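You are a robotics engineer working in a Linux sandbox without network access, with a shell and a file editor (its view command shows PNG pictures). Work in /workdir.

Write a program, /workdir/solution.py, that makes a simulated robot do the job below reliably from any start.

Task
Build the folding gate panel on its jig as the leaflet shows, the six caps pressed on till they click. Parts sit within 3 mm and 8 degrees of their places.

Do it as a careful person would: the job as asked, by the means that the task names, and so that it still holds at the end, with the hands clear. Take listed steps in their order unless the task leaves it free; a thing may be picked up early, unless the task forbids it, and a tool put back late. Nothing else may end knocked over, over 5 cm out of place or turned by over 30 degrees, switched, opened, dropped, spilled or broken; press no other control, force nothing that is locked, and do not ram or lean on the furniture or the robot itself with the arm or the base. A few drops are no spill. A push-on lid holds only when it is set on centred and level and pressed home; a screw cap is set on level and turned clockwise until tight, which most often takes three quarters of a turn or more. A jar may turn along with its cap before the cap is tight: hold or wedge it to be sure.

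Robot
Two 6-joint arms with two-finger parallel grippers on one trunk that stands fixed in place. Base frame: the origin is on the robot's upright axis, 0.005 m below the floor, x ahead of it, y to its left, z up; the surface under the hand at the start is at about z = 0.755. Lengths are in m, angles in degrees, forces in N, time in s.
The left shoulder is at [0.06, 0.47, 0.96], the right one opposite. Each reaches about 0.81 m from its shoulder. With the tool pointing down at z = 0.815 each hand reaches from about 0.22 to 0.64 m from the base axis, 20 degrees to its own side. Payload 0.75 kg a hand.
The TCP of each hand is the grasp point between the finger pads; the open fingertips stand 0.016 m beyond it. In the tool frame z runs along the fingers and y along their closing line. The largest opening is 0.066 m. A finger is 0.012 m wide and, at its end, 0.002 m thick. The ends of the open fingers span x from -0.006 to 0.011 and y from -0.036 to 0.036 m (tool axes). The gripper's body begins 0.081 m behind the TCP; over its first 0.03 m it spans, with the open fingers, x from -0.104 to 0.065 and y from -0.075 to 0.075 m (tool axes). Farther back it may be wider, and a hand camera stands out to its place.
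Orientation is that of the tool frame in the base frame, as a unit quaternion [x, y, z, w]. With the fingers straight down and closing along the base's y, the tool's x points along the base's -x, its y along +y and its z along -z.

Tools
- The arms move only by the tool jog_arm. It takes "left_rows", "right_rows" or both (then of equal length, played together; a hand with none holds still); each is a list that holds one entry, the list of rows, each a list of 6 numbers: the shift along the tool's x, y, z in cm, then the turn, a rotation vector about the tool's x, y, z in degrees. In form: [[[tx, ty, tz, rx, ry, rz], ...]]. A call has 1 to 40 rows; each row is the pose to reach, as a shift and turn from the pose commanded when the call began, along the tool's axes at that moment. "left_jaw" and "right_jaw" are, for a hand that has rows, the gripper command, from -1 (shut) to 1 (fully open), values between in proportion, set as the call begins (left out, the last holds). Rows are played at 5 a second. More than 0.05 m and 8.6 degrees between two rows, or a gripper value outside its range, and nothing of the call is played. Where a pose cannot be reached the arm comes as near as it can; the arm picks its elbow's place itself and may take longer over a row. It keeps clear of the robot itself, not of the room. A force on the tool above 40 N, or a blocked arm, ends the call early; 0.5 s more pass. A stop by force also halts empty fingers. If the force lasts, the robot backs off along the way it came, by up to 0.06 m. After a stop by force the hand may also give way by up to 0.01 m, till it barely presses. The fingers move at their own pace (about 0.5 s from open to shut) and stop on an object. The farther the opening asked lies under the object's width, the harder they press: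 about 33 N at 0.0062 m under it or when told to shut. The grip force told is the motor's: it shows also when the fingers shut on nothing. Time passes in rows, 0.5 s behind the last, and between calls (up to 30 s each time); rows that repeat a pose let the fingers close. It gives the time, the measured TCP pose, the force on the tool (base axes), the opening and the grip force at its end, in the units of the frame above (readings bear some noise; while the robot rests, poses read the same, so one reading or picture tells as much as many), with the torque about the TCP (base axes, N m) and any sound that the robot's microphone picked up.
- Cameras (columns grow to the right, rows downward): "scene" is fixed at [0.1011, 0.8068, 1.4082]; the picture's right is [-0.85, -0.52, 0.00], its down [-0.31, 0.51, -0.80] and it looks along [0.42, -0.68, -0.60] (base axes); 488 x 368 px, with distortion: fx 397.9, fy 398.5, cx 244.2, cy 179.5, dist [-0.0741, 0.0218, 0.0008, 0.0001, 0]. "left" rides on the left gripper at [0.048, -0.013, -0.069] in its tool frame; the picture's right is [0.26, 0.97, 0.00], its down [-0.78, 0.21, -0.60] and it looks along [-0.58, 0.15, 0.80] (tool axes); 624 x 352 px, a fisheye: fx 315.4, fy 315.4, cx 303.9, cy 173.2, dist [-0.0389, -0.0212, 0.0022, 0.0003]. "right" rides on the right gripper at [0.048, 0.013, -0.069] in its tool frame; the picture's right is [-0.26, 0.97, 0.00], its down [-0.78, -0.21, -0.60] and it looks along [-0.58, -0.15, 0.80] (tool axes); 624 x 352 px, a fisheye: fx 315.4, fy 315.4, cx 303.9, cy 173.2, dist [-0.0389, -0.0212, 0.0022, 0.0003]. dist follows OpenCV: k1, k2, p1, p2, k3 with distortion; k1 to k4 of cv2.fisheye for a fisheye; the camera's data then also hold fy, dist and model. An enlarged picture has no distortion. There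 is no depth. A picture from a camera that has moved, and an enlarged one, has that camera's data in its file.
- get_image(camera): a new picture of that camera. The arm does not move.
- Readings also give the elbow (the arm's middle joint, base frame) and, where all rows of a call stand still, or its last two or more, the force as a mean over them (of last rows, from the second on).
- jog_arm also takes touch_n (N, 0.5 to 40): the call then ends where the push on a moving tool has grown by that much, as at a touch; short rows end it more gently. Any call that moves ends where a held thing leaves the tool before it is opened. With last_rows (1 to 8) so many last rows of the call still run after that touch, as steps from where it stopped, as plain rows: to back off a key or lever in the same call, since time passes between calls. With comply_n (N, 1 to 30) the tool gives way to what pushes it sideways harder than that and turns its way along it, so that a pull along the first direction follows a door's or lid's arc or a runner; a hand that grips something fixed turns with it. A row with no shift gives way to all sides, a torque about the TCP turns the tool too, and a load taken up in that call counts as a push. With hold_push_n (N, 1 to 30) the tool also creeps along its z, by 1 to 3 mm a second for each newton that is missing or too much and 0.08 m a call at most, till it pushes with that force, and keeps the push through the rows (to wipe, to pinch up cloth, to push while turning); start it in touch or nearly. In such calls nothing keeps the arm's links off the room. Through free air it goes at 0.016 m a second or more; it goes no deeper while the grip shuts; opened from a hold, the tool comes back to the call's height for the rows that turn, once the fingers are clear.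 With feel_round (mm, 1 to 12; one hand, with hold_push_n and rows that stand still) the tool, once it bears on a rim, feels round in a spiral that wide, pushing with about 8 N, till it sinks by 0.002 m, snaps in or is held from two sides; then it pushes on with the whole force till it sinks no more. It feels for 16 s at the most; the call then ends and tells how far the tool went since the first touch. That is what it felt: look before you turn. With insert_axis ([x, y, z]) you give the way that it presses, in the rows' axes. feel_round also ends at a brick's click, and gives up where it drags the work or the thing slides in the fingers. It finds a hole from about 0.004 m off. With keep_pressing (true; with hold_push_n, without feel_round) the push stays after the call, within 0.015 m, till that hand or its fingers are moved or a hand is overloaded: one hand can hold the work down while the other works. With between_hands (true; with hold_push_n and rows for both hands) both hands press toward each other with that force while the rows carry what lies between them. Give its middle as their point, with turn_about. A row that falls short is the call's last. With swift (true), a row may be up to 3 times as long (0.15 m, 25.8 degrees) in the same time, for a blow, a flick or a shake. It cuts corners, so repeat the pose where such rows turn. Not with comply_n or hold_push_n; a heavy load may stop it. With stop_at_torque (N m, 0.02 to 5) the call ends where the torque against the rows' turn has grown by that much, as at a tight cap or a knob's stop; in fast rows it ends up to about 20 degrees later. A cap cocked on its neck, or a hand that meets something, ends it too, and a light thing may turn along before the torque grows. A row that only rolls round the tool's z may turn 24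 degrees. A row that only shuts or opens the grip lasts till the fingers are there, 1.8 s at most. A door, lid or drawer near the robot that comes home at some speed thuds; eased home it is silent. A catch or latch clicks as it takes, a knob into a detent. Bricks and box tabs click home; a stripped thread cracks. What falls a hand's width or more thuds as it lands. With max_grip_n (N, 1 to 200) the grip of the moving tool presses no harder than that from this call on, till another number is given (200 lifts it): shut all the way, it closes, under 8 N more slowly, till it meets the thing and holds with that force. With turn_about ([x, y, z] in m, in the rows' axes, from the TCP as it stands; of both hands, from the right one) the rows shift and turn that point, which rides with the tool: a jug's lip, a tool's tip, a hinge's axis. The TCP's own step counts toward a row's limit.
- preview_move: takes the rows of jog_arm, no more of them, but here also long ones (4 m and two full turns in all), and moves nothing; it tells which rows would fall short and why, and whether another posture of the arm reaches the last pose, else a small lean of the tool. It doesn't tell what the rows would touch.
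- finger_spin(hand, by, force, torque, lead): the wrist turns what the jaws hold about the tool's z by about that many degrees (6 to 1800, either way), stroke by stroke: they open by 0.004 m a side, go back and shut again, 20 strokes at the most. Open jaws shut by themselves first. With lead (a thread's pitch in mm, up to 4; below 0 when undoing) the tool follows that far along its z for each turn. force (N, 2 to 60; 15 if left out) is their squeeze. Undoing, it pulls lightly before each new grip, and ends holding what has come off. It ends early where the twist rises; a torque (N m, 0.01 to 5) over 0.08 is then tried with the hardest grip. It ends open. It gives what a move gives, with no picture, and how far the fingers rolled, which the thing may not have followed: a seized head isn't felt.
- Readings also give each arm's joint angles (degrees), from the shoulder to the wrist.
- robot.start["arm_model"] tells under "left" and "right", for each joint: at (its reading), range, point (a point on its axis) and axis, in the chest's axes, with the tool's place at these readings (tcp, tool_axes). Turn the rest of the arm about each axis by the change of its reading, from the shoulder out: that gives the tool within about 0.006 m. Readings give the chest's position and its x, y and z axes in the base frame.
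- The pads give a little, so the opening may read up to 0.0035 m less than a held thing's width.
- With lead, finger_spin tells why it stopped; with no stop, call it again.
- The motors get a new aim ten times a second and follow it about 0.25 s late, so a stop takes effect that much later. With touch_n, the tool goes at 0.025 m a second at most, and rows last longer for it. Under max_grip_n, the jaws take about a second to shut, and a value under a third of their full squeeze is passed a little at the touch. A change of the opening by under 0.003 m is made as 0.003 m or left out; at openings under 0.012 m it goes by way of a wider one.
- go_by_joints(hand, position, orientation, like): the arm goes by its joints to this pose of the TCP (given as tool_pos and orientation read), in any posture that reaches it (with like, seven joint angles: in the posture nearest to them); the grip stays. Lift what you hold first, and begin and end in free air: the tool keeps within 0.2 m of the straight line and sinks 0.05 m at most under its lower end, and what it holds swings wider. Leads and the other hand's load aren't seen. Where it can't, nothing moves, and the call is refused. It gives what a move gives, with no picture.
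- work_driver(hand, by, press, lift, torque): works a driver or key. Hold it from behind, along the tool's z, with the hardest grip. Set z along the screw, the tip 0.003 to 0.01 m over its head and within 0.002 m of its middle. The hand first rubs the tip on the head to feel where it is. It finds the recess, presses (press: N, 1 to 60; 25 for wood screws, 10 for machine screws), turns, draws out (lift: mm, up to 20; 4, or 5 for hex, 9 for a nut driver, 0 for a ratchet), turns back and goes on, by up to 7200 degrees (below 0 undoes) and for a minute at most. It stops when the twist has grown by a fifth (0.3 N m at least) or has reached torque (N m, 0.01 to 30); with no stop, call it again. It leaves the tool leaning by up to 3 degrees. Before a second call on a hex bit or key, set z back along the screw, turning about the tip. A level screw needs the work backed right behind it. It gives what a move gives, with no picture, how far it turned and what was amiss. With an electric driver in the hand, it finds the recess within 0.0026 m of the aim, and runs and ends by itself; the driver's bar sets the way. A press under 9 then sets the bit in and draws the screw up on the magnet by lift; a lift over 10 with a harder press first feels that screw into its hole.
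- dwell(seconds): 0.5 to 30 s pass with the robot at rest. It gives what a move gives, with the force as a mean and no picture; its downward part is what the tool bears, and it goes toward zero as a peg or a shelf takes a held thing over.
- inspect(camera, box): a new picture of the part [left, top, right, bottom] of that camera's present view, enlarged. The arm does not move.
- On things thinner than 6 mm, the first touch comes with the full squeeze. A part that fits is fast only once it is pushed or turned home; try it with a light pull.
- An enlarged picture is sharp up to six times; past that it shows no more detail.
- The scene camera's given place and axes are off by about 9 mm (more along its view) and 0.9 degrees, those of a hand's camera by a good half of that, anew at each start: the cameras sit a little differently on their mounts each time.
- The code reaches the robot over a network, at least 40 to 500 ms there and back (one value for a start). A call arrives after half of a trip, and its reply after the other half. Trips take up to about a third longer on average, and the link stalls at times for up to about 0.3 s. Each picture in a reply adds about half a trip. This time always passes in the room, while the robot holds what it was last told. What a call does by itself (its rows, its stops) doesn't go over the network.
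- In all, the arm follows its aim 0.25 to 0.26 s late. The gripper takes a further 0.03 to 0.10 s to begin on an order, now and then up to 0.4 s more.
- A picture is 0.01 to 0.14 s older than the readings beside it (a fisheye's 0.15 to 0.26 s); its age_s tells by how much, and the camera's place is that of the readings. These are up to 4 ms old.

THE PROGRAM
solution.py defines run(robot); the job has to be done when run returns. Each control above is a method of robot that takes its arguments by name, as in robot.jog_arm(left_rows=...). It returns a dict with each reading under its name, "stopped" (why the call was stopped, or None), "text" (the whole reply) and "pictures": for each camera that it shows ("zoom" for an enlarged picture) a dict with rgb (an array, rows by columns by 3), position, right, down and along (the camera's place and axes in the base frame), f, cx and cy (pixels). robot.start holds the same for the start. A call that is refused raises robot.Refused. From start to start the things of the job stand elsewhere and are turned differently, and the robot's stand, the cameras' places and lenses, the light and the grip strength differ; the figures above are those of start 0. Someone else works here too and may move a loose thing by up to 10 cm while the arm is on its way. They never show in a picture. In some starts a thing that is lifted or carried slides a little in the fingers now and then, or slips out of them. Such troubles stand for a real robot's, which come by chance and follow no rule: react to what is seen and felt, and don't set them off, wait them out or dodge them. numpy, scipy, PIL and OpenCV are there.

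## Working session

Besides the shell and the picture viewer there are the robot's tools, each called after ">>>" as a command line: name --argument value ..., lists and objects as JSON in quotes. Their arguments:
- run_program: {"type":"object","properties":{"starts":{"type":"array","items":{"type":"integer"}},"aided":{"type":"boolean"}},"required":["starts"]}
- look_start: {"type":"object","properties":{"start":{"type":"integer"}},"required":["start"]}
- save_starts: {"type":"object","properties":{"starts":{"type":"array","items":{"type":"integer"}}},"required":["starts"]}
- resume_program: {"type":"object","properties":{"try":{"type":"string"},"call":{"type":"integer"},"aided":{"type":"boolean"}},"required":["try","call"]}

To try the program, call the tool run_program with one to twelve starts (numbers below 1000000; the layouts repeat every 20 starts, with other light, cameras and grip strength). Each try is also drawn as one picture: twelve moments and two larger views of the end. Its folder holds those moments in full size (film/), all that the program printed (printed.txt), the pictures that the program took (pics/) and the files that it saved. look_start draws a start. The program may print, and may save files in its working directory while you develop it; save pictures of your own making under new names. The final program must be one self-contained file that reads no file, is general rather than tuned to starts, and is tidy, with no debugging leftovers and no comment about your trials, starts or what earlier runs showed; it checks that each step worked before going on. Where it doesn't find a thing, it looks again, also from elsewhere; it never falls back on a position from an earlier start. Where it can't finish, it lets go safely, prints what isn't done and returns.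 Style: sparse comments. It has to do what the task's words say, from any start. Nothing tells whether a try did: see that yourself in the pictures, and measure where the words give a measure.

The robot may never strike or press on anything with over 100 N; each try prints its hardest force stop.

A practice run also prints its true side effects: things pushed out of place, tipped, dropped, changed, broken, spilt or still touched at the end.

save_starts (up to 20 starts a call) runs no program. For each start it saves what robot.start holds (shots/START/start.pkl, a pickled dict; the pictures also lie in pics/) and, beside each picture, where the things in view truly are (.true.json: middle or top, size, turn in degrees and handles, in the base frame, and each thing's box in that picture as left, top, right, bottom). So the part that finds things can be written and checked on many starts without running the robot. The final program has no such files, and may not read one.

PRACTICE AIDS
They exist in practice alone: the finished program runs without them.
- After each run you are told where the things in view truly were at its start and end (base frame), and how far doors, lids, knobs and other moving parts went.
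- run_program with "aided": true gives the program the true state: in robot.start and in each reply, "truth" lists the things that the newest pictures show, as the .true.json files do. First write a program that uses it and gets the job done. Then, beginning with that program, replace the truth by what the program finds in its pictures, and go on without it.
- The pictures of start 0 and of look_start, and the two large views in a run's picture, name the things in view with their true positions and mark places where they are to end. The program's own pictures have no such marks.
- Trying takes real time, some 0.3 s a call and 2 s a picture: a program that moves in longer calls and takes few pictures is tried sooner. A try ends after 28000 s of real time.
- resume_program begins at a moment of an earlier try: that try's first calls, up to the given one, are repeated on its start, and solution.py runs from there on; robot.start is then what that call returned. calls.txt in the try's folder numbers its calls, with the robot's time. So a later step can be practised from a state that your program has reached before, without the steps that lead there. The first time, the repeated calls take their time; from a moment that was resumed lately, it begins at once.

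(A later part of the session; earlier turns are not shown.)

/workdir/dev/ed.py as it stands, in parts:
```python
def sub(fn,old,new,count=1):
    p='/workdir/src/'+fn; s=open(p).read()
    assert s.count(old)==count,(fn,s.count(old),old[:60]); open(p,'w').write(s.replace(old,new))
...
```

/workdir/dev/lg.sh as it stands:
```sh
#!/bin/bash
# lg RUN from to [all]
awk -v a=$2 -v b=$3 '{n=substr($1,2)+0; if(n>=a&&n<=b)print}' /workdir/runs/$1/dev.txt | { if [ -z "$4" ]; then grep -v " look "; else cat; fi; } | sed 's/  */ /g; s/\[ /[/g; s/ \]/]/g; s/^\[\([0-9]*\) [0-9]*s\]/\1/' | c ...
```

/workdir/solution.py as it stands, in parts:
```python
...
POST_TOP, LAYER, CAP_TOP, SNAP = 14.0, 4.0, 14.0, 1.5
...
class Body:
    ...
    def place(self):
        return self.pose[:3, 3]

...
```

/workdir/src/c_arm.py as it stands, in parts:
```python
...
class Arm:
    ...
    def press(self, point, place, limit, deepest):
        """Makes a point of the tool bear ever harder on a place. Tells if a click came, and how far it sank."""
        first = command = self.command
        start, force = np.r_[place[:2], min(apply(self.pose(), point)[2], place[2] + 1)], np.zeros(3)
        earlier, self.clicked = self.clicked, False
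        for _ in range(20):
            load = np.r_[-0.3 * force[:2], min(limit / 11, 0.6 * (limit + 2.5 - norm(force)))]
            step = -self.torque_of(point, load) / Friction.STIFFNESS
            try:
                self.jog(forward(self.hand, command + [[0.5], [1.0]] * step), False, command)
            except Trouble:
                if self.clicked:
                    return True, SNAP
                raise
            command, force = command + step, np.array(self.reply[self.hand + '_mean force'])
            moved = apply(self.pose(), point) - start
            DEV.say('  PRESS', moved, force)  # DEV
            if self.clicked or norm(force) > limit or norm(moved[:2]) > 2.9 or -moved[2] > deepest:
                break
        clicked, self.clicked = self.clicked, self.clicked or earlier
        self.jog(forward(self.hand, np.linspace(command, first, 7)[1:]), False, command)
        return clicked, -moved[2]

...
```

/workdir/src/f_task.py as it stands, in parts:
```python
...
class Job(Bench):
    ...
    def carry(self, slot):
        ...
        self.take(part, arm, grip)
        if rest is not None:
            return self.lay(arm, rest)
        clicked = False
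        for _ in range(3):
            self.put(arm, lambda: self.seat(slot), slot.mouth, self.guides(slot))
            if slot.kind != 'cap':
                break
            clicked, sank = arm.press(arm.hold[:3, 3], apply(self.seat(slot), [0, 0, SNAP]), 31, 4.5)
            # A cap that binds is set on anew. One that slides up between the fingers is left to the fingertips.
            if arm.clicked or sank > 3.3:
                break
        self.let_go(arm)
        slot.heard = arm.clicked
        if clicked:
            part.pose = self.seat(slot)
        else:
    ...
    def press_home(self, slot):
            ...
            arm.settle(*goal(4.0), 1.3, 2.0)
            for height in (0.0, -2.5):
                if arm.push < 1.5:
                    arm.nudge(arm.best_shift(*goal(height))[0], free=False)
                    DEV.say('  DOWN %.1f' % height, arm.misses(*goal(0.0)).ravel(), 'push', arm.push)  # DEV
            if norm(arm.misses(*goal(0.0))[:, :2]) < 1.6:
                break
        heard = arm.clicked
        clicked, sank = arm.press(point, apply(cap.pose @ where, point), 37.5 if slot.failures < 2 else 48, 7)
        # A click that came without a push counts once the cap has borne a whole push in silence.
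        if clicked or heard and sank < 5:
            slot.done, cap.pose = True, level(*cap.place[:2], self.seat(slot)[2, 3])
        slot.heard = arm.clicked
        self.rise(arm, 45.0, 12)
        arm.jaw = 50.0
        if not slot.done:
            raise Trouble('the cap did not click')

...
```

```bash
cd /workdir && python - <<'E'
import sys; sys.path.insert(0,'dev')
from ed import *
sub('c_arm.py','''        """Makes a point of the tool bear ever harder on a place. Tells if a click came, and how far it sank."""''',
'''        """Makes a point of the tool bear ever harder on a place. Gives: clicked, pushed in full, how far it sank."""''')
sub('c_arm.py','''            if self.clicked or norm(force) > limit or norm(moved[:2]) > 2.9 or -moved[2] > deepest:
''','''            astray = norm(moved[:2]) > (4.5 if self.held else 2.9) or -moved[2] > deepest
            if self.clicked or astray or norm(force) > limit:
''')
sub('c_arm.py',"return True, SNAP","return True, True, SNAP")
sub('c_arm.py',"return clicked, -moved[2]","return clicked, norm(force) > limit and not astray, -moved[2]")
sub('f_task.py',"clicked, sank = arm.press(arm.hold","clicked, _, sank = arm.press(arm.hold")
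sub('f_task.py',"clicked, sank = arm.press(point","clicked, in_full, _ = arm.press(point")
sub('f_task.py',"if clicked or heard and sank < 5:","if clicked or heard and in_full:")
E
grep -n "\.press(" src/*.py; python dev/build.py dev && python dev/undef.py solution.py; for r in 701258 70000 70008 70017; do echo $r; bash dev/lg.sh 052_start$r 0 2000 | grep -B2 -A3 "TROUBLE\|STOPPED" | uniq -f1 | head -60; done
```

```text
src/f_task.py:316:            clicked, _, sank = arm.press(arm.hold[:3, 3], apply(self.seat(slot), [0, 0, SNAP]), 31, 4.5)
src/f_task.py:455:        clicked, in_full, _ = arm.press(point, apply(cap.pose @ where, point), 37.5 if slot.failures < 2 else 48, 7)
unused [] []
701258
801 PRESS [0.47 -0.18 -1.99] [-2.19 -0.45 19.54]
805 DONE cap ((0, 1),)
805 TROUBLE no arm can bring a cap to its place
808 PUT 0.34 0.26/87 col 0.12 [0. 0.]
813 TROUBLE no arm can bring a cap to its place
817 PUT 0.33 0.27/92 col 0.12 [0. 0.]
829 PLAN shift slat tray 3.29 [12.36 32.22 0.17] by [30. -60. 10.5]
841 DRAG [-2.46 4.53 -0.13] 9.9
--
851 jig 0.43 0.38 -> 0.64 0.44 [-2.45 3.85 0.24]
854 PUT 0.41 0.21/86 col 0.15 [0.23 -0.37]
857 TROUBLE no arm can bring a cap to its place
860 PUT 0.25 0.26/88 col 0.10 [0. 0.]
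863 PLAN cap right tilt 27 off 3 cost 6.1 
866 part 0.94 0.87/89 w 49.8 [0.32 0.13 0. 0. 0. 0.]
70000
178 part 1.00 0.98/90 w 27.9 [-0.08 0.14 0. 0. 0. 0.]
183 TAKE miss [0.61 0.72 0.36] push 0.38 lift 3.66
184 TROUBLE the fingers missed the spacer
191 PUT 0.14 0.06/50 col 0.01 [0. 0.]
201 PUT 0.19 0.11/48 col 0.00 [0. 0.]
201 PLAN spacer right tilt 45 off 3 cost 3.69 
--
688 retry 0.00 0.02 0.0 0.02 0 [0. 0. 0.]
688 part 0.00 0.02/139 w 28.5 [0. 0. 0. 0. 0. 0.]
688 TROUBLE the cap is not where it should be
695 PUT 0.20 0.09/93 col 0.03 [0. 0.]
699 PLAN cap right tilt 27 off 3 cost 6.1 
702 PUT 0.72 0.39/50 col 0.91 [0.18 -0.21]
--
890 PRESS [0.51 0.47 -1.63] [4.84 11.97 12.11]
894 DONE cap ((-1, 1),)
894 TROUBLE no arm can bring a cap to its place
897 PUT 0.17 0.07/84 col 0.16 [0. 0.]
905 jig 0.59 0.34 -> 0.80 0.70 [-0.52 -2.95 0.26]
911 PLAN cap right tilt 27 off 3 cost 6.11 
70008
840 retry 0.72 0.56 0.84 0.78 6 [0.05 -0.29 0.8]
840 part 0.84 0.78/93 w 50.2 [0.35 -6.14 7.8 -71.38 67.91 71.38]
840 TROUBLE the cap lies another way round
840 PLAN cap right tilt 180 off 2 cost 24.66 rest [-321.97 -22.61 18.3 0.82]
843 part 0.82 0.77/97 w 50.2 [0. 0.95 -1.96 0.03 0. -0.]
846 retry 0.73 0.62 0.67 0.66 7 [0.44 0.17 0.]
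--
869 retry 0.76 0.72 0.91 0.85 6 [-0.36 -0.29 0.]
869 part 0.91 0.85/127 w 50.4 [0. -7.33 5.61 -87.46 0. 0.]
869 TROUBLE the cap lies another way round
869 PLAN cap right tilt 45 off 1 cost 18.53 
873 part 0.91 0.83/79 w 50.4 [0. 0.24 0.26 -2.81 0. 0.]
876 part 0.88 0.85/169 w 28.4 [0. 0.19 -0.25 1.33 0. -0.]
70017
687 retry 0.71 0.52 0.88 0.87 6 [0.91 0.21 0.8]
687 part 0.88 0.87/103 w 50.4 [0.27 -6.8 7.8 -66.9 70.78 66.9]
687 TROUBLE the cap lies another way round
687 PLAN cap right tilt 180 off 2 cost 24.99 rest [-296.52 59.23 18.3 -1.59]
690 retry 0.66 0.57 0.87 0.74 6 [0.78 0.01 0.]
690 part 0.87 0.74/96 w 50.4 [-0. -6.6 7.57 -87.86 -0. 0.]
690 TROUBLE the cap lies another way round
690 PLAN shift slat tray 2.56 [12.36 32.22 0.17] by [30. -60. 10.5]
698 DRAG [-3.14 1. -0.62] 9.6
--
742 PRESS [0.39 -0.8 -0.93] [4.75 3.68 13.09]
746 DONE cap ((-1, 1),)
746 TROUBLE no arm can bring a cap to its place
749 PUT 0.21 0.20/109 col 0.16 [0. 0.]
753 PLAN cap right tilt 27 off 3 cost 6.11 
756 retry 0.78 0.73 1.0 0.99 9 [-0.32 -0.36 0.8]
756 part 1.00 0.99/102 w 49.6 [6.56 0.37 7.8 -125.15 4.56 125.15]
756 TROUBLE the cap lies another way round
756 PLAN cap right tilt 130 off 1 cost 21.42 rest [-322.3 18.92 18.3 0.54]
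759 retry 0.80 0.71 0.75 0.73 2 [0.15 0.01 -0.8]
759 part 0.80 0.71/107 w 49.6 [0. -0.89 -0.24 -1.53 0. 0.]
```

>>> run_program --starts '[50012,70002,70004,70006,70009,70010,70011,70012,70014,70015,70016,70019]' --aided true

```text
start 50012: the program ran to its end; ended at 1755 s after 867 calls; force stops 0; side effects: none; picture: runs/053_start50012/film.png
truly, at the start (base frame, m): gate jig middle [0.469, -0.076, 0.763], turned -3.0 degrees; gate post middle [0.491, 0.199, 0.779], turned -91.0 degrees; gate post middle [0.491, 0.247, 0.779], turned -91.0 degrees; gate post middle [0.492, 0.295, 0.779], turned -91.0 degrees; riveted slat middle [0.48, -0.309, 0.778], turned -95.0 degrees; plain slat middle [0.484, -0.268, 0.775], turned -95.0 degrees; riveted slat middle [0.473, -0.391, 0.778], turned -95.0 degrees; plain slat middle [0.476, -0.35, 0.775], turned -95.0 degrees; brass spacer middle [0.4, 0.14, 0.774], turned -91.0 degrees; brass spacer middle [0.46, 0.139, 0.774], turned -91.0 degrees; brass spacer middle [0.52, 0.138, 0.774], turned -91.0 degrees; press cap middle [0.356, -0.458, 0.77], turned -112.0 degrees; press cap middle [0.417, -0.424, 0.77], turned -81.0 degrees; press cap middle [0.448, -0.464, 0.77], turned -68.0 degrees; press cap middle [0.469, -0.418, 0.77], turned -4.0 degrees; press cap middle [0.409, -0.463, 0.77], turned 12.0 degrees
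truly, at the end (base frame, m): gate jig middle [0.469, -0.076, 0.763], turned -3.0 degrees; gate post middle [0.594, -0.084, 0.782], turned 177.0 degrees; gate post middle [0.469, -0.076, 0.782], turned 177.0 degrees; gate post middle [0.345, -0.068, 0.782], turned -3.0 degrees; riveted slat middle [0.531, -0.08, 0.785], turned 140.0 degrees; plain slat middle [0.407, -0.072, 0.786], turned -147.0 degrees; riveted slat middle [0.407, -0.072, 0.785], turned -40.0 degrees; plain slat middle [0.531, -0.08, 0.786], turned 33.0 degrees; brass spacer middle [0.588, -0.168, 0.782], turned -140.0 degrees; brass spacer middle [0.599, 0.002, 0.786], turned -31.0 degrees; brass spacer middle [0.349, 0.017, 0.782], turned -121.0 degrees; press cap middle [0.464, -0.161, 0.796], turned -102.0 degrees; press cap middle [0.589, -0.169, 0.796], turned -88.0 degrees; gate slat board middle [0.475, -0.36, 0.763], turned -95.0 degrees; gate post board middle [0.49, 0.213, 0.764], turned -91.0 degrees
The panel is built and all six caps have clicked.
real 2895 s cpu 120 s

start 70002: the program ran to its end; ended at 1590 s after 847 calls; force stops 0; side effects: none; picture: runs/053_start70002/film.png
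truly, at the start (base frame, m): gate jig middle [0.437, -0.125, 0.757], turned 168.0 degrees; gate post middle [0.48, 0.173, 0.773], turned -97.0 degrees; gate post middle [0.485, 0.221, 0.773], turned -97.0 degrees; gate post middle [0.491, 0.268, 0.773], turned -97.0 degrees; riveted slat middle [0.408, -0.391, 0.772], turned -105.0 degrees; plain slat middle [0.419, -0.351, 0.769], turned -105.0 degrees; riveted slat middle [0.386, -0.47, 0.772], turned -105.0 degrees; plain slat middle [0.397, -0.43, 0.769], turned -105.0 degrees; brass spacer middle [0.383, 0.124, 0.768], turned -97.0 degrees; brass spacer middle [0.443, 0.117, 0.768], turned -97.0 degrees; brass spacer middle [0.502, 0.11, 0.768], turned -97.0 degrees; brass spacer middle [0.562, 0.103, 0.768], turned -97.0 degrees; press cap middle [0.27, -0.496, 0.764], turned -15.0 degrees; press cap middle [0.31, -0.492, 0.764], turned -75.0 degrees; press cap middle [0.351, -0.518, 0.764], turned -15.0 degrees; press cap middle [0.391, -0.529, 0.764], turned -15.0 degrees
truly, at the end (base frame, m): gate jig middle [0.437, -0.125, 0.757], turned 168.0 degrees; gate post middle [0.559, -0.152, 0.776], turned 168.0 degrees; gate post middle [0.315, -0.098, 0.776], turned 167.0 degrees; gate post middle [0.437, -0.125, 0.776], turned -12.0 degrees; riveted slat middle [0.498, -0.139, 0.779], turned -49.0 degrees; plain slat middle [0.498, -0.139, 0.78], turned -156.0 degrees; riveted slat middle [0.376, -0.111, 0.779], turned -49.0 degrees; plain slat middle [0.376, -0.111, 0.78], turned 24.0 degrees; brass spacer middle [0.541, -0.234, 0.776], turned -156.0 degrees; brass spacer middle [0.333, -0.014, 0.776], turned -128.0 degrees; brass spacer middle [0.577, -0.069, 0.78], turned -171.0 degrees; brass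 spacer middle [0.296, -0.181, 0.78], turned -118.0 degrees; press cap middle [0.419, -0.208, 0.789], turned 75.0 degrees; press cap middle [0.455, -0.042, 0.789], turned -106.0 degrees; press cap middle [0.296, -0.181, 0.789], turned 14.0 degrees; press cap middle [0.578, -0.069, 0.789], turned -53.0 degrees
The panel is built and all six caps have clicked.
real 2812 s cpu 125 s

start 70004: the program ran to its end; ended at 1196 s after 759 calls; force stops 0; side effects: none; picture: runs/053_start70004/film.png
truly, at the start (base frame, m): gate jig middle [0.412, -0.111, 0.762], turned -179.0 degrees; gate post middle [0.5, 0.191, 0.778], turned -117.0 degrees; gate post middle [0.521, 0.234, 0.778], turned -117.0 degrees; gate post middle [0.543, 0.277, 0.778], turned -117.0 degrees; riveted slat middle [0.391, -0.344, 0.777], turned -99.0 degrees; plain slat middle [0.397, -0.304, 0.774], turned -99.0 degrees; riveted slat middle [0.378, -0.425, 0.777], turned -99.0 degrees; plain slat middle [0.384, -0.385, 0.774], turned -99.0 degrees; brass spacer middle [0.392, 0.178, 0.773], turned -117.0 degrees; brass spacer middle [0.446, 0.151, 0.773], turned -117.0 degrees; brass spacer middle [0.5, 0.124, 0.773], turned -117.0 degrees; brass spacer middle [0.553, 0.097, 0.773], turned -117.0 degrees; press cap middle [0.27, -0.474, 0.769], turned 45.0 degrees; press cap middle [0.307, -0.471, 0.769], turned -9.0 degrees; press cap middle [0.343, -0.494, 0.769], turned -53.0 degrees; press cap middle [0.39, -0.484, 0.769], turned -9.0 degrees
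truly, at the end (base frame, m): gate jig middle [0.412, -0.111, 0.762], turned -179.0 degrees; gate post middle [0.412, -0.11, 0.781], turned -179.0 degrees; gate post middle [0.536, -0.109, 0.781], turned 1.0 degrees; gate post middle [0.287, -0.112, 0.781], turned -179.0 degrees; riveted slat middle [0.474, -0.11, 0.784], turned 145.0 degrees; plain slat middle [0.474, -0.11, 0.785], turned -143.0 degrees; riveted slat middle [0.349, -0.111, 0.784], turned -36.0 degrees; plain slat middle [0.349, -0.111, 0.785], turned -143.0 degrees; brass spacer middle [0.537, -0.194, 0.781], turned -109.0 degrees; brass spacer middle [0.286, -0.026, 0.781], turned -128.0 degrees; brass spacer middle [0.288, -0.197, 0.785], turned -68.0 degrees; brass spacer middle [0.535, -0.024, 0.785], turned -103.0 degrees; press cap middle [0.413, -0.195, 0.794], turned 36.0 degrees; press cap middle [0.411, -0.025, 0.794], turned -29.0 degrees; press cap middle [0.537, -0.194, 0.794], turned -103.0 degrees; press cap middle [0.535, -0.024, 0.794], turned -29.0 degrees
Trying again: the post does not lie as it should.
Trying again: the post slipped out.
The panel is built and all six caps have clicked.
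real 2149 s cpu 95 s

start 70006: the program ran to its end; ended at 1855 s after 1054 calls; force stops 0; side effects: none; picture: runs/053_start70006/film.png
truly, at the start (base frame, m): gate jig middle [0.523, 0.059, 0.764], turned -80.0 degrees; gate post middle [0.485, 0.393, 0.78], turned -105.0 degrees; gate post middle [0.498, 0.439, 0.78], turned -105.0 degrees; gate post middle [0.51, 0.486, 0.78], turned -105.0 degrees; riveted slat middle [0.547, -0.175, 0.78], turned -83.0 degrees; plain slat middle [0.542, -0.135, 0.777], turned -83.0 degrees; riveted slat middle [0.557, -0.257, 0.78], turned -83.0 degrees; plain slat middle [0.552, -0.216, 0.777], turned -83.0 degrees; brass spacer middle [0.383, 0.358, 0.776], turned -105.0 degrees; brass spacer middle [0.441, 0.342, 0.776], turned -105.0 degrees; brass spacer middle [0.499, 0.327, 0.776], turned -105.0 degrees; brass spacer middle [0.557, 0.312, 0.776], turned -105.0 degrees; press cap middle [0.46, -0.325, 0.772], turned 7.0 degrees; press cap middle [0.502, -0.32, 0.772], turned 7.0 degrees; press cap middle [0.543, -0.315, 0.772], turned 7.0 degrees; press cap middle [0.585, -0.31, 0.772], turned 7.0 degrees
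truly, at the end (base frame, m): gate jig middle [0.519, 0.057, 0.764], turned -80.0 degrees; gate post middle [0.541, -0.066, 0.783], turned 100.0 degrees; gate post middle [0.497, 0.18, 0.783], turned 100.0 degrees; gate post middle [0.519, 0.057, 0.783], turned 100.0 degrees; riveted slat middle [0.508, 0.118, 0.787], turned 64.0 degrees; plain slat middle [0.508, 0.119, 0.788], turned -43.0 degrees; riveted slat middle [0.53, -0.004, 0.787], turned 63.0 degrees; plain slat middle [0.53, -0.004, 0.788], turned 136.0 degrees; brass spacer middle [0.457, -0.08, 0.784], turned -58.0 degrees; brass spacer middle [0.58, 0.195, 0.784], turned 163.0 degrees; brass spacer middle [0.625, -0.051, 0.788], turned -59.0 degrees; brass spacer middle [0.413, 0.165, 0.788], turned -128.0 degrees; press cap middle [0.413, 0.165, 0.797], turned 139.0 degrees; press cap middle [0.58, 0.195, 0.797], turned 47.0 degrees; press cap middle [0.625, -0.052, 0.798], turned 5.0 degrees; press cap middle [0.586, -0.309, 0.772], turned 7.0 degrees
Trying again: the plain slat slipped out.
Trying again: the cap did not click.
Trying again: the cap is not where it should be.
Traceback (most recent call last):
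  File "/workdir/dev/devhook.py", line 37, in go
    try: run(Proxy(robot))
         ~~~^^^^^^^^^^^^^^
  File "solution.py", line 2176, in run
    job.build()
    ~~~~~~~~~^^
  File "solution.py", line 2156, in build
    self.work_on(step)
    ~~~~~~~~~~~~^^^^^^
  File "solution.py", line 2142, in work_on
    self.carry(slot)
    ~~~~~~~~~~^^^^^^
  File "solution.py", line 1917, in carry
    part, arm, grip, rest = plan(self, spares, seat)
                            ~~~~^^^^^^^^^^^^^^^^^^^^
  File "solution.py", line 1549, in plan
    planner = min(planners, key=lambda p: (p.take + last[p]).min())
ValueError: min() iterable argument is empty

real 3335 s cpu 167 s

start 70009: the program ran to its end; ended at 1687 s after 920 calls; force stops 0; side effects: none; picture: runs/053_start70009/film.png
truly, at the start (base frame, m): gate jig middle [0.448, -0.036, 0.751], turned -91.0 degrees; gate post middle [0.399, 0.268, 0.767], turned -103.0 degrees; gate post middle [0.409, 0.315, 0.767], turned -103.0 degrees; gate post middle [0.419, 0.362, 0.767], turned -103.0 degrees; riveted slat middle [0.423, -0.285, 0.766], turned -91.0 degrees; plain slat middle [0.424, -0.244, 0.763], turned -91.0 degrees; riveted slat middle [0.421, -0.367, 0.766], turned -91.0 degrees; plain slat middle [0.422, -0.326, 0.763], turned -91.0 degrees; brass spacer middle [0.298, 0.229, 0.762], turned -103.0 degrees; brass spacer middle [0.356, 0.216, 0.762], turned -103.0 degrees; brass spacer middle [0.415, 0.203, 0.762], turned -103.0 degrees; brass spacer middle [0.473, 0.19, 0.762], turned -103.0 degrees; press cap middle [0.315, -0.421, 0.758], turned -1.0 degrees; press cap middle [0.287, -0.275, 0.747], turned -99.0 degrees; press cap middle [0.399, -0.422, 0.758], turned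 -1.0 degrees; press cap middle [0.441, -0.423, 0.758], turned -1.0 degrees
truly, at the end (base frame, m): gate jig middle [0.448, -0.036, 0.751], turned -91.0 degrees; gate post middle [0.445, -0.162, 0.77], turned -91.0 degrees; gate post middle [0.451, 0.089, 0.77], turned 89.0 degrees; gate post middle [0.448, -0.037, 0.77], turned 89.0 degrees; riveted slat middle [0.446, -0.1, 0.773], turned -128.0 degrees; plain slat middle [0.447, -0.099, 0.774], turned 125.0 degrees; riveted slat middle [0.449, 0.027, 0.773], turned -128.0 degrees; plain slat middle [0.449, 0.026, 0.774], turned 125.0 degrees; brass spacer middle [0.366, 0.091, 0.774], turned -44.0 degrees; brass spacer middle [0.536, 0.088, 0.77], turned 160.0 degrees; brass spacer middle [0.36, -0.16, 0.77], turned -68.0 degrees; brass spacer middle [0.53, -0.163, 0.774], turned -168.0 degrees; press cap middle [0.536, 0.087, 0.783], turned -89.0 degrees; press cap middle [0.36, -0.16, 0.783], turned -109.0 degrees; press cap middle [0.363, -0.035, 0.783], turned 38.0 degrees; press cap middle [0.533, -0.038, 0.783], turned -30.0 degrees
Trying again: the riveted slat slipped out.
Trying again: the cap does not lie as it should.
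Trying again: the cap lies another way round.
The panel is built and all six caps have clicked.
real 2798 s cpu 151 s

start 70010: the program ran to its end; ended at 1829 s after 993 calls; force stops 0; side effects: none; picture: runs/053_start70010/film.png
truly, at the start (base frame, m): gate jig middle [0.539, 0.031, 0.763], turned -86.0 degrees; gate post middle [0.513, 0.35, 0.779], turned -105.0 degrees; gate post middle [0.526, 0.396, 0.779], turned -105.0 degrees; gate post middle [0.538, 0.442, 0.779], turned -105.0 degrees; riveted slat middle [0.537, -0.218, 0.778], turned -86.0 degrees; plain slat middle [0.534, -0.178, 0.775], turned -86.0 degrees; riveted slat middle [0.543, -0.3, 0.778], turned -86.0 degrees; plain slat middle [0.54, -0.259, 0.775], turned -86.0 degrees; brass spacer middle [0.411, 0.315, 0.774], turned -105.0 degrees; brass spacer middle [0.469, 0.299, 0.774], turned -105.0 degrees; brass spacer middle [0.527, 0.284, 0.774], turned -105.0 degrees; brass spacer middle [0.585, 0.268, 0.774], turned -105.0 degrees; press cap middle [0.404, -0.293, 0.759], turned 97.0 degrees; press cap middle [0.484, -0.361, 0.77], turned 4.0 degrees; press cap middle [0.601, -0.371, 0.77], turned -147.0 degrees; press cap middle [0.534, -0.36, 0.77], turned 32.0 degrees
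truly, at the end (base frame, m): gate jig middle [0.539, 0.031, 0.763], turned -86.0 degrees; gate post middle [0.549, -0.093, 0.782], turned -86.0 degrees; gate post middle [0.53, 0.156, 0.782], turned -86.0 degrees; gate post middle [0.539, 0.031, 0.782], turned -86.0 degrees; riveted slat middle [0.534, 0.093, 0.785], turned 58.0 degrees; plain slat middle [0.535, 0.093, 0.786], turned -50.0 degrees; riveted slat middle [0.544, -0.032, 0.785], turned -122.0 degrees; plain slat middle [0.544, -0.031, 0.786], turned -50.0 degrees; brass spacer middle [0.464, -0.099, 0.782], turned 135.0 degrees; brass spacer middle [0.634, -0.087, 0.786], turned 160.0 degrees; brass spacer middle [0.445, 0.15, 0.786], turned -130.0 degrees; press cap middle [0.624, 0.038, 0.795], turned 62.0 degrees; press cap middle [0.445, 0.15, 0.795], turned 124.0 degrees; press cap middle [0.634, -0.087, 0.795], turned -157.0 degrees; press cap middle [0.454, 0.025, 0.795], turned 12.0 degrees; press cap middle [0.615, 0.162, 0.795], turned -63.0 degrees
Trying again: the post slipped out.
Trying again: the riveted slat slipped out.
Trying again: the plain slat slipped out.
The panel is built and all six caps have clicked.
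real 3412 s cpu 164 s

start 70011: the program ran to its end; ended at 1542 s after 925 calls; force stops 0; side effects: none; picture: runs/053_start70011/film.png
truly, at the start (base frame, m): gate jig middle [0.525, 0.083, 0.765], turned -78.0 degrees; gate post middle [0.447, 0.348, 0.781], turned -79.0 degrees; gate post middle [0.438, 0.395, 0.781], turned -79.0 degrees; gate post middle [0.429, 0.442, 0.781], turned -79.0 degrees; riveted slat middle [0.557, -0.165, 0.78], turned -78.0 degrees; plain slat middle [0.549, -0.125, 0.777], turned -78.0 degrees; riveted slat middle [0.575, -0.245, 0.78], turned -78.0 degrees; plain slat middle [0.566, -0.205, 0.777], turned -78.0 degrees; brass spacer middle [0.37, 0.272, 0.776], turned -79.0 degrees; brass spacer middle [0.429, 0.284, 0.776], turned -79.0 degrees; brass spacer middle [0.488, 0.295, 0.776], turned -79.0 degrees; brass spacer middle [0.547, 0.306, 0.776], turned -79.0 degrees; press cap middle [0.484, -0.322, 0.772], turned 12.0 degrees; press cap middle [0.525, -0.313, 0.772], turned 12.0 degrees; press cap middle [0.572, -0.324, 0.772], turned 61.0 degrees; press cap middle [0.616, -0.3, 0.772], turned -148.0 degrees
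truly, at the end (base frame, m): gate jig middle [0.525, 0.082, 0.765], turned -78.0 degrees; gate post middle [0.498, 0.205, 0.784], turned 102.0 degrees; gate post middle [0.551, -0.039, 0.784], turned 102.0 degrees; gate post middle [0.525, 0.082, 0.784], turned 102.0 degrees; riveted slat middle [0.512, 0.143, 0.787], turned -115.0 degrees; plain slat middle [0.512, 0.143, 0.788], turned -42.0 degrees; riveted slat middle [0.538, 0.022, 0.787], turned -114.0 degrees; plain slat middle [0.538, 0.022, 0.788], turned -42.0 degrees; brass spacer middle [0.634, -0.022, 0.788], turned -168.0 degrees; brass spacer middle [0.468, -0.057, 0.784], turned -28.0 degrees; brass spacer middle [0.415, 0.187, 0.788], turned -93.0 degrees; press cap middle [0.582, 0.222, 0.798], turned 51.0 degrees; press cap middle [0.634, -0.022, 0.798], turned 92.0 degrees; press cap middle [0.415, 0.187, 0.798], turned 111.0 degrees; press cap middle [0.608, 0.1, 0.798], turned -108.0 degrees; press cap middle [0.442, 0.064, 0.798], turned 63.0 degrees
The panel is built and all six caps have clicked.
real 2751 s cpu 166 s

start 70012: the program ran to its end; ended at 1387 s after 734 calls; force stops 0; side effects: none; picture: runs/053_start70012/film.png
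truly, at the start (base frame, m): gate jig middle [0.469, -0.076, 0.762], turned -3.0 degrees; gate post middle [0.491, 0.199, 0.778], turned -91.0 degrees; gate post middle [0.491, 0.247, 0.778], turned -91.0 degrees; gate post middle [0.492, 0.295, 0.778], turned -91.0 degrees; riveted slat middle [0.48, -0.309, 0.778], turned -95.0 degrees; plain slat middle [0.483, -0.268, 0.775], turned -95.0 degrees; riveted slat middle [0.473, -0.391, 0.778], turned -95.0 degrees; plain slat middle [0.476, -0.35, 0.775], turned -95.0 degrees; brass spacer middle [0.4, 0.14, 0.774], turned -91.0 degrees; brass spacer middle [0.46, 0.139, 0.774], turned -91.0 degrees; brass spacer middle [0.52, 0.138, 0.774], turned -91.0 degrees; brass spacer middle [0.58, 0.137, 0.774], turned -91.0 degrees; press cap middle [0.356, -0.458, 0.77], turned -112.0 degrees; press cap middle [0.417, -0.424, 0.77], turned -81.0 degrees; press cap middle [0.448, -0.464, 0.77], turned -68.0 degrees; press cap middle [0.469, -0.418, 0.77], turned -4.0 degrees
truly, at the end (base frame, m): gate jig middle [0.469, -0.076, 0.762], turned -3.0 degrees; gate post middle [0.594, -0.084, 0.781], turned 177.0 degrees; gate post middle [0.469, -0.076, 0.781], turned 177.0 degrees; gate post middle [0.344, -0.069, 0.781], turned -3.0 degrees; riveted slat middle [0.531, -0.08, 0.785], turned 140.0 degrees; plain slat middle [0.531, -0.081, 0.786], turned 33.0 degrees; riveted slat middle [0.407, -0.072, 0.785], turned -39.0 degrees; plain slat middle [0.407, -0.072, 0.786], turned -147.0 degrees; brass spacer middle [0.589, -0.168, 0.782], turned -138.0 degrees; brass spacer middle [0.599, 0.001, 0.786], turned -71.0 degrees; brass spacer middle [0.34, -0.154, 0.786], turned -99.0 degrees; press cap middle [0.464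, -0.161, 0.795], turned -102.0 degrees; press cap middle [0.474, 0.008, 0.795], turned -91.0 degrees; press cap middle [0.589, -0.169, 0.795], turned -88.0 degrees; press cap middle [0.34, -0.154, 0.795], turned 38.0 degrees; press cap middle [0.349, 0.016, 0.795], turned 51.0 degrees
The panel is built and all six caps have clicked.
real 2487 s cpu 111 s

start 70014: the program ran to its end; ended at 1579 s after 801 calls; force stops 0; side effects: none; picture: runs/053_start70014/film.png
truly, at the start (base frame, m): gate jig middle [0.474, -0.094, 0.765], turned -93.0 degrees; gate post middle [0.452, 0.203, 0.781], turned -79.0 degrees; gate post middle [0.443, 0.25, 0.781], turned -79.0 degrees; gate post middle [0.433, 0.297, 0.781], turned -79.0 degrees; riveted slat middle [0.428, -0.349, 0.781], turned -87.0 degrees; plain slat middle [0.426, -0.308, 0.778], turned -87.0 degrees; riveted slat middle [0.432, -0.431, 0.781], turned -87.0 degrees; plain slat middle [0.43, -0.39, 0.778], turned -87.0 degrees; brass spacer middle [0.375, 0.126, 0.777], turned -79.0 degrees; brass spacer middle [0.434, 0.138, 0.777], turned -79.0 degrees; brass spacer middle [0.493, 0.15, 0.777], turned -79.0 degrees; brass spacer middle [0.552, 0.161, 0.777], turned -79.0 degrees; press cap middle [0.33, -0.492, 0.773], turned 3.0 degrees; press cap middle [0.365, -0.484, 0.773], turned 62.0 degrees; press cap middle [0.414, -0.488, 0.773], turned 3.0 degrees; press cap middle [0.456, -0.486, 0.773], turned 3.0 degrees
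truly, at the end (base frame, m): gate jig middle [0.474, -0.094, 0.765], turned -93.0 degrees; gate post middle [0.475, -0.094, 0.784], turned 87.0 degrees; gate post middle [0.481, 0.031, 0.784], turned 87.0 degrees; gate post middle [0.469, -0.218, 0.784], turned 87.0 degrees; riveted slat middle [0.478, -0.032, 0.788], turned -129.0 degrees; plain slat middle [0.472, -0.156, 0.789], turned -57.0 degrees; riveted slat middle [0.472, -0.156, 0.788], turned 51.0 degrees; plain slat middle [0.478, -0.032, 0.789], turned 123.0 degrees; brass spacer middle [0.384, -0.214, 0.785], turned -172.0 degrees; brass spacer middle [0.566, 0.027, 0.785], turned -18.0 degrees; brass spacer middle [0.554, -0.222, 0.789], turned -128.0 degrees; brass spacer middle [0.396, 0.035, 0.789], turned -108.0 degrees; press cap middle [0.384, -0.214, 0.798], turned -7.0 degrees; press cap middle [0.554, -0.223, 0.798], turned 3.0 degrees; press cap middle [0.396, 0.035, 0.798], turned 3.0 degrees; gate slat board middle [0.43, -0.4, 0.765], turned -87.0 degrees
The panel is built and all six caps have clicked.
real 2667 s cpu 152 s

start 70015: the program ran to its end; ended at 1564 s after 863 calls; force stops 0; side effects: none; picture: runs/053_start70015/film.png
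truly, at the start (base frame, m): gate jig middle [0.555, -0.671, 0.769], turned -31.0 degrees; gate post middle [0.825, -0.481, 0.785], turned -122.0 degrees; gate post middle [0.85, -0.441, 0.785], turned -122.0 degrees; gate post middle [0.876, -0.4, 0.785], turned -122.0 degrees; riveted slat middle [0.397, -0.844, 0.784], turned -134.0 degrees; plain slat middle [0.426, -0.814, 0.781], turned -134.0 degrees; riveted slat middle [0.341, -0.903, 0.784], turned -134.0 degrees; plain slat middle [0.369, -0.873, 0.781], turned -134.0 degrees; brass spacer middle [0.717, -0.485, 0.78], turned -122.0 degrees; brass spacer middle [0.768, -0.517, 0.78], turned -122.0 degrees; brass spacer middle [0.819, -0.548, 0.78], turned -122.0 degrees; brass spacer middle [0.87, -0.58, 0.78], turned -122.0 degrees; press cap middle [0.293, -0.753, 0.765], turned 19.0 degrees; press cap middle [0.272, -0.882, 0.776], turned -41.0 degrees; press cap middle [0.268, -0.935, 0.776], turned 78.0 degrees; press cap middle [0.317, -0.958, 0.776], turned -44.0 degrees
truly, at the end (base frame, m): gate jig middle [0.555, -0.671, 0.769], turned -31.0 degrees; gate post middle [0.663, -0.735, 0.788], turned -31.0 degrees; gate post middle [0.555, -0.671, 0.788], turned -31.0 degrees; gate post middle [0.447, -0.607, 0.788], turned 149.0 degrees; riveted slat middle [0.501, -0.639, 0.791], turned -67.0 degrees; plain slat middle [0.501, -0.639, 0.792], turned -174.0 degrees; riveted slat middle [0.608, -0.703, 0.791], turned -67.0 degrees; plain slat middle [0.608, -0.703, 0.792], turned -174.0 degrees; brass spacer middle [0.49, -0.534, 0.788], turned -173.0 degrees; brass spacer middle [0.404, -0.68, 0.792], turned 114.0 degrees; press cap middle [0.598, -0.598, 0.802], turned 164.0 degrees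; press cap middle [0.511, -0.744, 0.802], turned 22.0 degrees; press cap middle [0.404, -0.681, 0.802], turned 78.0 degrees; press cap middle [0.706, -0.662, 0.802], turned 36.0 degrees; press cap middle [0.619, -0.808, 0.802], turned 59.0 degrees; press cap middle [0.49, -0.534, 0.802], turned 26.0 degrees
The panel is built and all six caps have clicked.
real 2552 s cpu 128 s

start 70016: the program ran to its end; ended at 1373 s after 789 calls; force stops 0; side effects: none; picture: runs/053_start70016/film.png
truly, at the start (base frame, m): gate jig middle [0.453, 0.03, 0.755], turned -81.0 degrees; gate post middle [0.38, 0.321, 0.771], turned -82.0 degrees; gate post middle [0.374, 0.368, 0.771], turned -82.0 degrees; gate post middle [0.367, 0.416, 0.771], turned -82.0 degrees; riveted slat middle [0.472, -0.219, 0.771], turned -81.0 degrees; plain slat middle [0.465, -0.179, 0.768], turned -81.0 degrees; riveted slat middle [0.484, -0.3, 0.771], turned -81.0 degrees; plain slat middle [0.478, -0.26, 0.768], turned -81.0 degrees; brass spacer middle [0.299, 0.249, 0.767], turned -82.0 degrees; brass spacer middle [0.358, 0.257, 0.767], turned -82.0 degrees; brass spacer middle [0.418, 0.265, 0.767], turned -82.0 degrees; brass spacer middle [0.477, 0.274, 0.767], turned -82.0 degrees; press cap middle [0.389, -0.372, 0.763], turned 9.0 degrees; press cap middle [0.428, -0.344, 0.763], turned -166.0 degrees; press cap middle [0.472, -0.359, 0.763], turned 9.0 degrees; press cap middle [0.508, -0.332, 0.763], turned 55.0 degrees
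truly, at the end (base frame, m): gate jig middle [0.453, 0.03, 0.755], turned -81.0 degrees; gate post middle [0.472, -0.094, 0.774], turned -81.0 degrees; gate post middle [0.435, 0.154, 0.774], turned -81.0 degrees; gate post middle [0.453, 0.029, 0.774], turned 99.0 degrees; riveted slat middle [0.462, -0.032, 0.778], turned 63.0 degrees; plain slat middle [0.462, -0.032, 0.779], turned 135.0 degrees; riveted slat middle [0.444, 0.092, 0.778], turned -118.0 degrees; plain slat middle [0.444, 0.092, 0.779], turned 135.0 degrees; brass spacer middle [0.35, 0.141, 0.779], turned -123.0 degrees; brass spacer middle [0.388, -0.107, 0.775], turned 134.0 degrees; brass spacer middle [0.519, 0.167, 0.775], turned -135.0 degrees; press cap middle [0.388, -0.107, 0.788], turned 38.0 degrees; press cap middle [0.537, 0.042, 0.788], turned 163.0 degrees; press cap middle [0.519, 0.167, 0.788], turned 69.0 degrees; press cap middle [0.351, 0.141, 0.788], turned 44.0 degrees; press cap middle [0.369, 0.017, 0.788], turned 69.0 degrees
The panel is built and all six caps have clicked.
real 2464 s cpu 126 s

start 70019: the program ran to its end; ended at 1360 s after 795 calls; force stops 0; side effects: none; picture: runs/053_start70019/film.png
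truly, at the start (base frame, m): gate jig middle [0.453, 0.021, 0.75], turned -85.0 degrees; gate post middle [0.414, 0.303, 0.766], turned -74.0 degrees; gate post middle [0.401, 0.349, 0.766], turned -74.0 degrees; gate post middle [0.388, 0.396, 0.766], turned -74.0 degrees; riveted slat middle [0.454, -0.229, 0.766], turned -85.0 degrees; plain slat middle [0.451, -0.188, 0.763], turned -85.0 degrees; riveted slat middle [0.461, -0.31, 0.766], turned -85.0 degrees; plain slat middle [0.458, -0.27, 0.763], turned -85.0 degrees; brass spacer middle [0.343, 0.221, 0.762], turned -74.0 degrees; brass spacer middle [0.401, 0.237, 0.762], turned -74.0 degrees; brass spacer middle [0.459, 0.254, 0.762], turned -74.0 degrees; brass spacer middle [0.516, 0.27, 0.762], turned -74.0 degrees; press cap middle [0.518, -0.37, 0.758], turned -85.0 degrees; press cap middle [0.323, -0.323, 0.747], turned 24.0 degrees; press cap middle [0.445, -0.368, 0.758], turned 5.0 degrees; press cap middle [0.487, -0.364, 0.758], turned 5.0 degrees
truly, at the end (base frame, m): gate jig middle [0.453, 0.021, 0.75], turned -85.0 degrees; gate post middle [0.454, 0.022, 0.769], turned 95.0 degrees; gate post middle [0.464, -0.103, 0.769], turned -85.0 degrees; gate post middle [0.443, 0.145, 0.769], turned 95.0 degrees; riveted slat middle [0.459, -0.04, 0.773], turned 59.0 degrees; plain slat middle [0.448, 0.084, 0.774], turned -49.0 degrees; riveted slat middle [0.448, 0.084, 0.773], turned -121.0 degrees; plain slat middle [0.459, -0.041, 0.774], turned 131.0 degrees; brass spacer middle [0.549, -0.096, 0.774], turned 82.0 degrees; brass spacer middle [0.528, 0.152, 0.77], turned -54.0 degrees; brass spacer middle [0.38, -0.11, 0.77], turned -34.0 degrees; brass spacer middle [0.358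, 0.138, 0.774], turned -151.0 degrees; press cap middle [0.549, -0.096, 0.783], turned -85.0 degrees; press cap middle [0.323, -0.323, 0.747], turned 24.0 degrees; press cap middle [0.476, -0.379, 0.758], turned 5.0 degrees; press cap middle [0.538, 0.029, 0.783], turned 5.0 degrees
Trying again: the cap is not where it should be.
Trying again: the cap did not click.
Trying again: the cap is not where it should be.
Traceback (most recent call last):
  File "/workdir/dev/devhook.py", line 37, in go
    try: run(Proxy(robot))
         ~~~^^^^^^^^^^^^^^
  File "solution.py", line 2176, in run
    job.build()
    ~~~~~~~~~^^
  File "solution.py", line 2156, in build
    self.work_on(step)
    ~~~~~~~~~~~~^^^^^^
  File "solution.py", line 2142, in work_on
    self.carry(slot)
    ~~~~~~~~~~^^^^^^
  File "solution.py", line 1917, in carry
    part, arm, grip, rest = plan(self, spares, seat)
                            ~~~~^^^^^^^^^^^^^^^^^^^^
  File "solution.py", line 1549, in plan
    planner = min(planners, key=lambda p: (p.take + last[p]).min())
ValueError: min() iterable argument is empty

real 2455 s cpu 124 s
```

```bash
cd /workdir; for r in 70006 70019; do echo $r; bash dev/lg.sh 053_start$r 0 2000 | grep "PLAN\|TROUBLE\|DONE\|STOPPED\|DRAG" | uniq -f1 | tail -22; bash dev/lg.sh 053_start$r 0 2000 | tail -32; done; sed -n '/def spare/,/^    def [a-z_]*(self.*:$/p;/def lacking/,+8p;/def survey/,$p' src/d_map.py
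```

```text
70006
762 PLAN cap right tilt 40 off 3 cost 7.24 
810 DONE cap ((-1, -1),)
810 PLAN press right tilt 45 cost 1.4
825 TROUBLE the cap did not click
825 PLAN press right tilt 50 cost 3.1
835 TROUBLE the cap did not click
835 PLAN shift jig 0.78 [2.51 19.35 -0.03] by [0. 104. 14.5]
845 DRAG [14.26 -4.05 2.7] 29.9
846 DRAG [13.73 -4.82 3.37] 29.9
847 DRAG [13.82 -4.89 3.54] 30.0
858 PLAN cap right tilt 27 off 3 cost 9.15 rest [-62.5 100. 14.5 0.]
885 PLAN cap left tilt 27 off 3 cost 0.11 
925 DONE cap ((1, -1),)
925 PLAN press left tilt 20 cost 0.3
938 PLAN cap right tilt 27 off 3 cost 9.33 rest [-62.5 100. 14.5 0.]
943 TROUBLE the cap is not where it should be
950 PLAN cap right tilt 27 off 3 cost 9.35 rest [-62.5 100. 14.5 0.]
987 PLAN cap left tilt 35 off 4 cost 0.3 
1030 DONE cap ((0, -1),)
1030 PLAN press left tilt 35 cost 0.7
1042 PLAN cap right tilt 35 off 4 cost 6.25 
1047 TROUBLE the cap is not where it should be
1009 load 0.99 0.97/110 w 14.3 [0.07 0.06 0.03 0.09 -0. 0.]
1010 SETTLED [-0.26 -0.36 0.61] play 0.00
1011 DOWN 9.5 [0.57 -0.64 1.15] push -0.66
1012 DOWN 9.5 [0.66 -0.8 -0.94] push 0.1
1013 DOWN 7.2 [0.64 -0.59 -0.02] push -2.24
1014 DOWN 2.5 [0.81 -0.27 3.07] push 0.05
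1015 DOWN 2.5 [1.16 -0.65 0.01] push 0.07
1017 load 0.97 0.92/109 w 14.3 [-0.01 0.02 0.02 0.12 0.01 -0.]
1017 SEEN [1.13 -0.51 -6.51]
1018 DOWN 1.0 [1.24 -0.58 0.91] push -1.21
1019 PRESS [0.86 -0.27 -0.15] [3.43 -2.15 6.02]
1020 PRESS [0.84 -0.16 -0.14] [8.77 -5.54 10.08]
1021 PRESS [0.96 -0.19 -0.25] [3.5 -1.92 13.26]
1022 PRESS [0.91 -0.15 -0.92] [6.19 -4.29 16.26]
1023 PRESS [0.76 0.18 -4.16] [2.54 -1.61 18.14]
1024 PRESS [0.95 0.29 -4.53] [6.27 -4.13 21.56]
1030 PUT 0.99 0.96/119 col 0.94 [0.16 0.14]
1030 DONE cap ((0, -1),)
1030 PLAN press left tilt 35 cost 0.7
1033 PUT 0.99 0.96/119 col 0.93 [0.17 -0.19]
1036 DOWN 0.0 [-0.11 0.08 0.97] push 0.44
1037 DOWN -2.5 [1.01 -0.69 0.88] push 1.46
1038 PRESS [1.89 -1.27 -0.43] [-8.4 5.45 10.4]
1039 PRESS [1.56 -1.04 -0.74] [-5.2 3.33 16.19]
1040 SOUND heard snap
1040 PRESS [1.29 -1.12 -1.96] [9.54 -5.88 22.81]
1042 PLAN cap right tilt 35 off 4 cost 6.25 
1047 retry 0.28 0.17 0.27 0.28 3 [0.28 1.3 -9.7]
1047 part 0.28 0.17/94 w 49.7 [0. 0. 0. 0. 0. 0.]
1047 TROUBLE the cap is not where it should be
1051 PUT 0.20 0.11/105 col 0.08 [0. 0.]
1054 PUT 0.20 0.11/104 col 0.09 [0. 0.]
70019
428 PLAN spacer left tilt 27 off 3 cost 10.26 rest [-62.5 100. 14.5 0.]
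456 PLAN spacer right tilt 27 off 3 cost 0.84 
493 DONE spacer ((-1, -1),)
493 PLAN spacer left tilt 27 off 3 cost 6.84 
547 DONE spacer ((1, 1),)
547 PLAN cap right tilt 35 off 4 cost 6.34 
556 TROUBLE the cap is not where it should be
560 PLAN press left tilt 20 cost 0.6
571 TROUBLE the cap did not click
571 PLAN shift slat tray 0.99 [17.4 31.47 0.01] by [-30. -60. 10.5]
581 DRAG [-2.24 3.88 -0.17] 9.7
590 PLAN cap right tilt 27 off 3 cost 6.11 
629 DONE cap ((-1, -1),)
629 PLAN cap right tilt 27 off 3 cost 9.15 rest [-62.5 100. 14.5 0.]
655 PLAN cap left tilt 27 off 3 cost 0.11 
694 DONE cap ((1, -1),)
694 PLAN cap right tilt 40 off 3 cost 6.83 
740 DONE cap ((0, -1),)
740 PLAN cap right tilt 27 off 3 cost 6.1 
785 DONE cap ((0, 1),)
785 PLAN cap right tilt 27 off 3 cost 6.11 
788 TROUBLE the cap is not where it should be
740 PLAN cap right tilt 27 off 3 cost 6.1 
743 part 0.95 0.88/95 w 50.4 [-0.51 0.41 0. 0. 0. 0.]
746 retry 0.83 0.64 0.89 0.77 0 [0.02 -0.06 0.]
746 part 0.89 0.77/143 w 28.3 [0.48 0.07 0. 0. 0. 0.]
750 TAKE miss [0.15 0.01 0.02] push 0.02 lift 0.0
754 load 1.00 0.99/116 w 14.3 [0.06 0.07 0.27 0.09 0.01 0.]
758 retry 0.75 0.74 0.89 0.84 1 [0.02 -0.02 -0.3]
758 load 0.89 0.84/114 w 14.3 [0.17 -0.17 0.95 -1.35 0.12 -0.18]
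758 guides [0.32 -0.08]
761 load 0.98 0.96/117 w 14.3 [-0.02 -0. -0.02 0.17 0.01 -0.]
768 SETTLED [0.31 -0.09 0.24] play 0.37
769 DOWN 9.5 [1.25 0.27 1.05] push -0.03
770 DOWN 9.5 [-1.13 1.1 -0.25] push -3.54
771 DOWN 7.2 [-0.15 0.59 0.83] push 1.17
772 DOWN 2.5 [0.86 0.35 1.19] push 0.35
773 DOWN 2.5 [0.6 0.12 -0.52] push -2.61
775 load 0.88 0.76/104 w 14.3 [-0. 0.02 0.02 0.14 0.01 0.]
775 SEEN [0.8 0.15 -6.87]
776 DOWN 1.0 [1.38 0.87 1.19] push 1.77
777 DOWN 1.0 [1.55 0.88 1.07] push 1.97
778 PRESS [1.05 0.19 -0.09] [1.03 0.99 8.5]
779 PRESS [1.16 0.12 -0.24] [2.15 1.95 13.42]
780 PRESS [1.18 0.06 -0.39] [4.02 4.41 15.67]
781 SOUND heard snap
781 PRESS [0.93 0.01 -1.34] [-5.92 -5.43 19.73]
785 DONE cap ((0, 1),)
785 PLAN cap right tilt 27 off 3 cost 6.11 
788 retry 0.26 0.15 0.33 0.34 9 [-1.12 -0.57 0.8]
788 part 0.26 0.15/94 w 50.2 [0. 0. 0. 0. 0. 0.]
788 TROUBLE the cap is not where it should be
792 PUT 0.17 0.12/100 col 0.08 [0. 0.]
795 PUT 0.14 0.16/99 col 0.07 [0. 0.]
    def lacking(self, *kinds):
        return [kind for kind in kinds or PARTS if len(self.all(kind)) < PARTS[kind]]

    def spare(self, kind):
    def spare(self, kind):
        return [body for body in self.all(kind) if not body.slot]
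        return [body for body in self.all(kind) if not body.slot]


    def watch(self, place, turn=0.0, height=200.0):
    def watch(self, place, turn=0.0, height=200.0):
        """Brings the nearest arm's camera over a place, and gives that arm."""
        arm = self.nearest_arm(place)
    def survey(self, kind):
        """Looks around till the map holds the jig, the trays and a spare part of that kind."""
        if not self.jig or self.misfits > 2:
            self.start_afresh()
        for turn, place in itertools.product((0, 0.9), self.leads):
            if self.lacking():
                self.inspect(place, turn)
        self.leads = []
        bearing = np.arctan2(*self.jig.place[1::-1])
        for angle in (-90, 90, 130, -130, -50, 50):
            if len(self.all('tray')) < 2:
                self.inspect(apply(level(*self.jig.place, bearing + angle * DEG), [280, 0, 0]), height=360)
        if len(self.all('tray')) < 2:
            raise Trouble('a tray is not to be seen')
        for tray, kinds in STOCK.items():
            for offset, turn in SIGHTS[:3]:
                if not self.surveyed and (self.lacking(*kinds) or not turn):
                    self.inspect(self.all(tray)[0].place[:2] + offset, turn)
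        self.surveyed = True
        boards = sorted(self.all('jig', 'tray'), key=lambda board: kind not in STOCK.get(board.kind, ()))
        for board, (offset, turn) in itertools.product(boards, SIGHTS):
            if not self.spare(kind):
                self.inspect(board.place[:2] + offset, turn)
        if not self.spare(kind):
            raise Trouble(f'no spare {kind} is to be seen')


def intrusion(bench, points, margin=0.0):
    """How far each set of points reaches behind the jig, where the leaflet stands, or past the trays' ends."""
    seen = spin('z', -np.arctan2(*bench.jig.place[1::-1]))
    ahead, aside, up = np.moveaxis(apply(seen, points), -1, 0)
    back = apply(seen @ bench.jig.pose, bench.jig.solids[0].points)[:, 0].max()
    depth = np.minimum(ahead - back - 25 + margin - 0.2 * (up - TABLE_Z), 330 - abs(aside))
    ends = [-300, 300] + [apply(seen, tray.place)[1] for tray in bench.all('tray')]
    return np.max([0 * up, depth, aside - max(ends) - 270 + margin, min(ends) - 270 - aside + margin], (0, -1))
```

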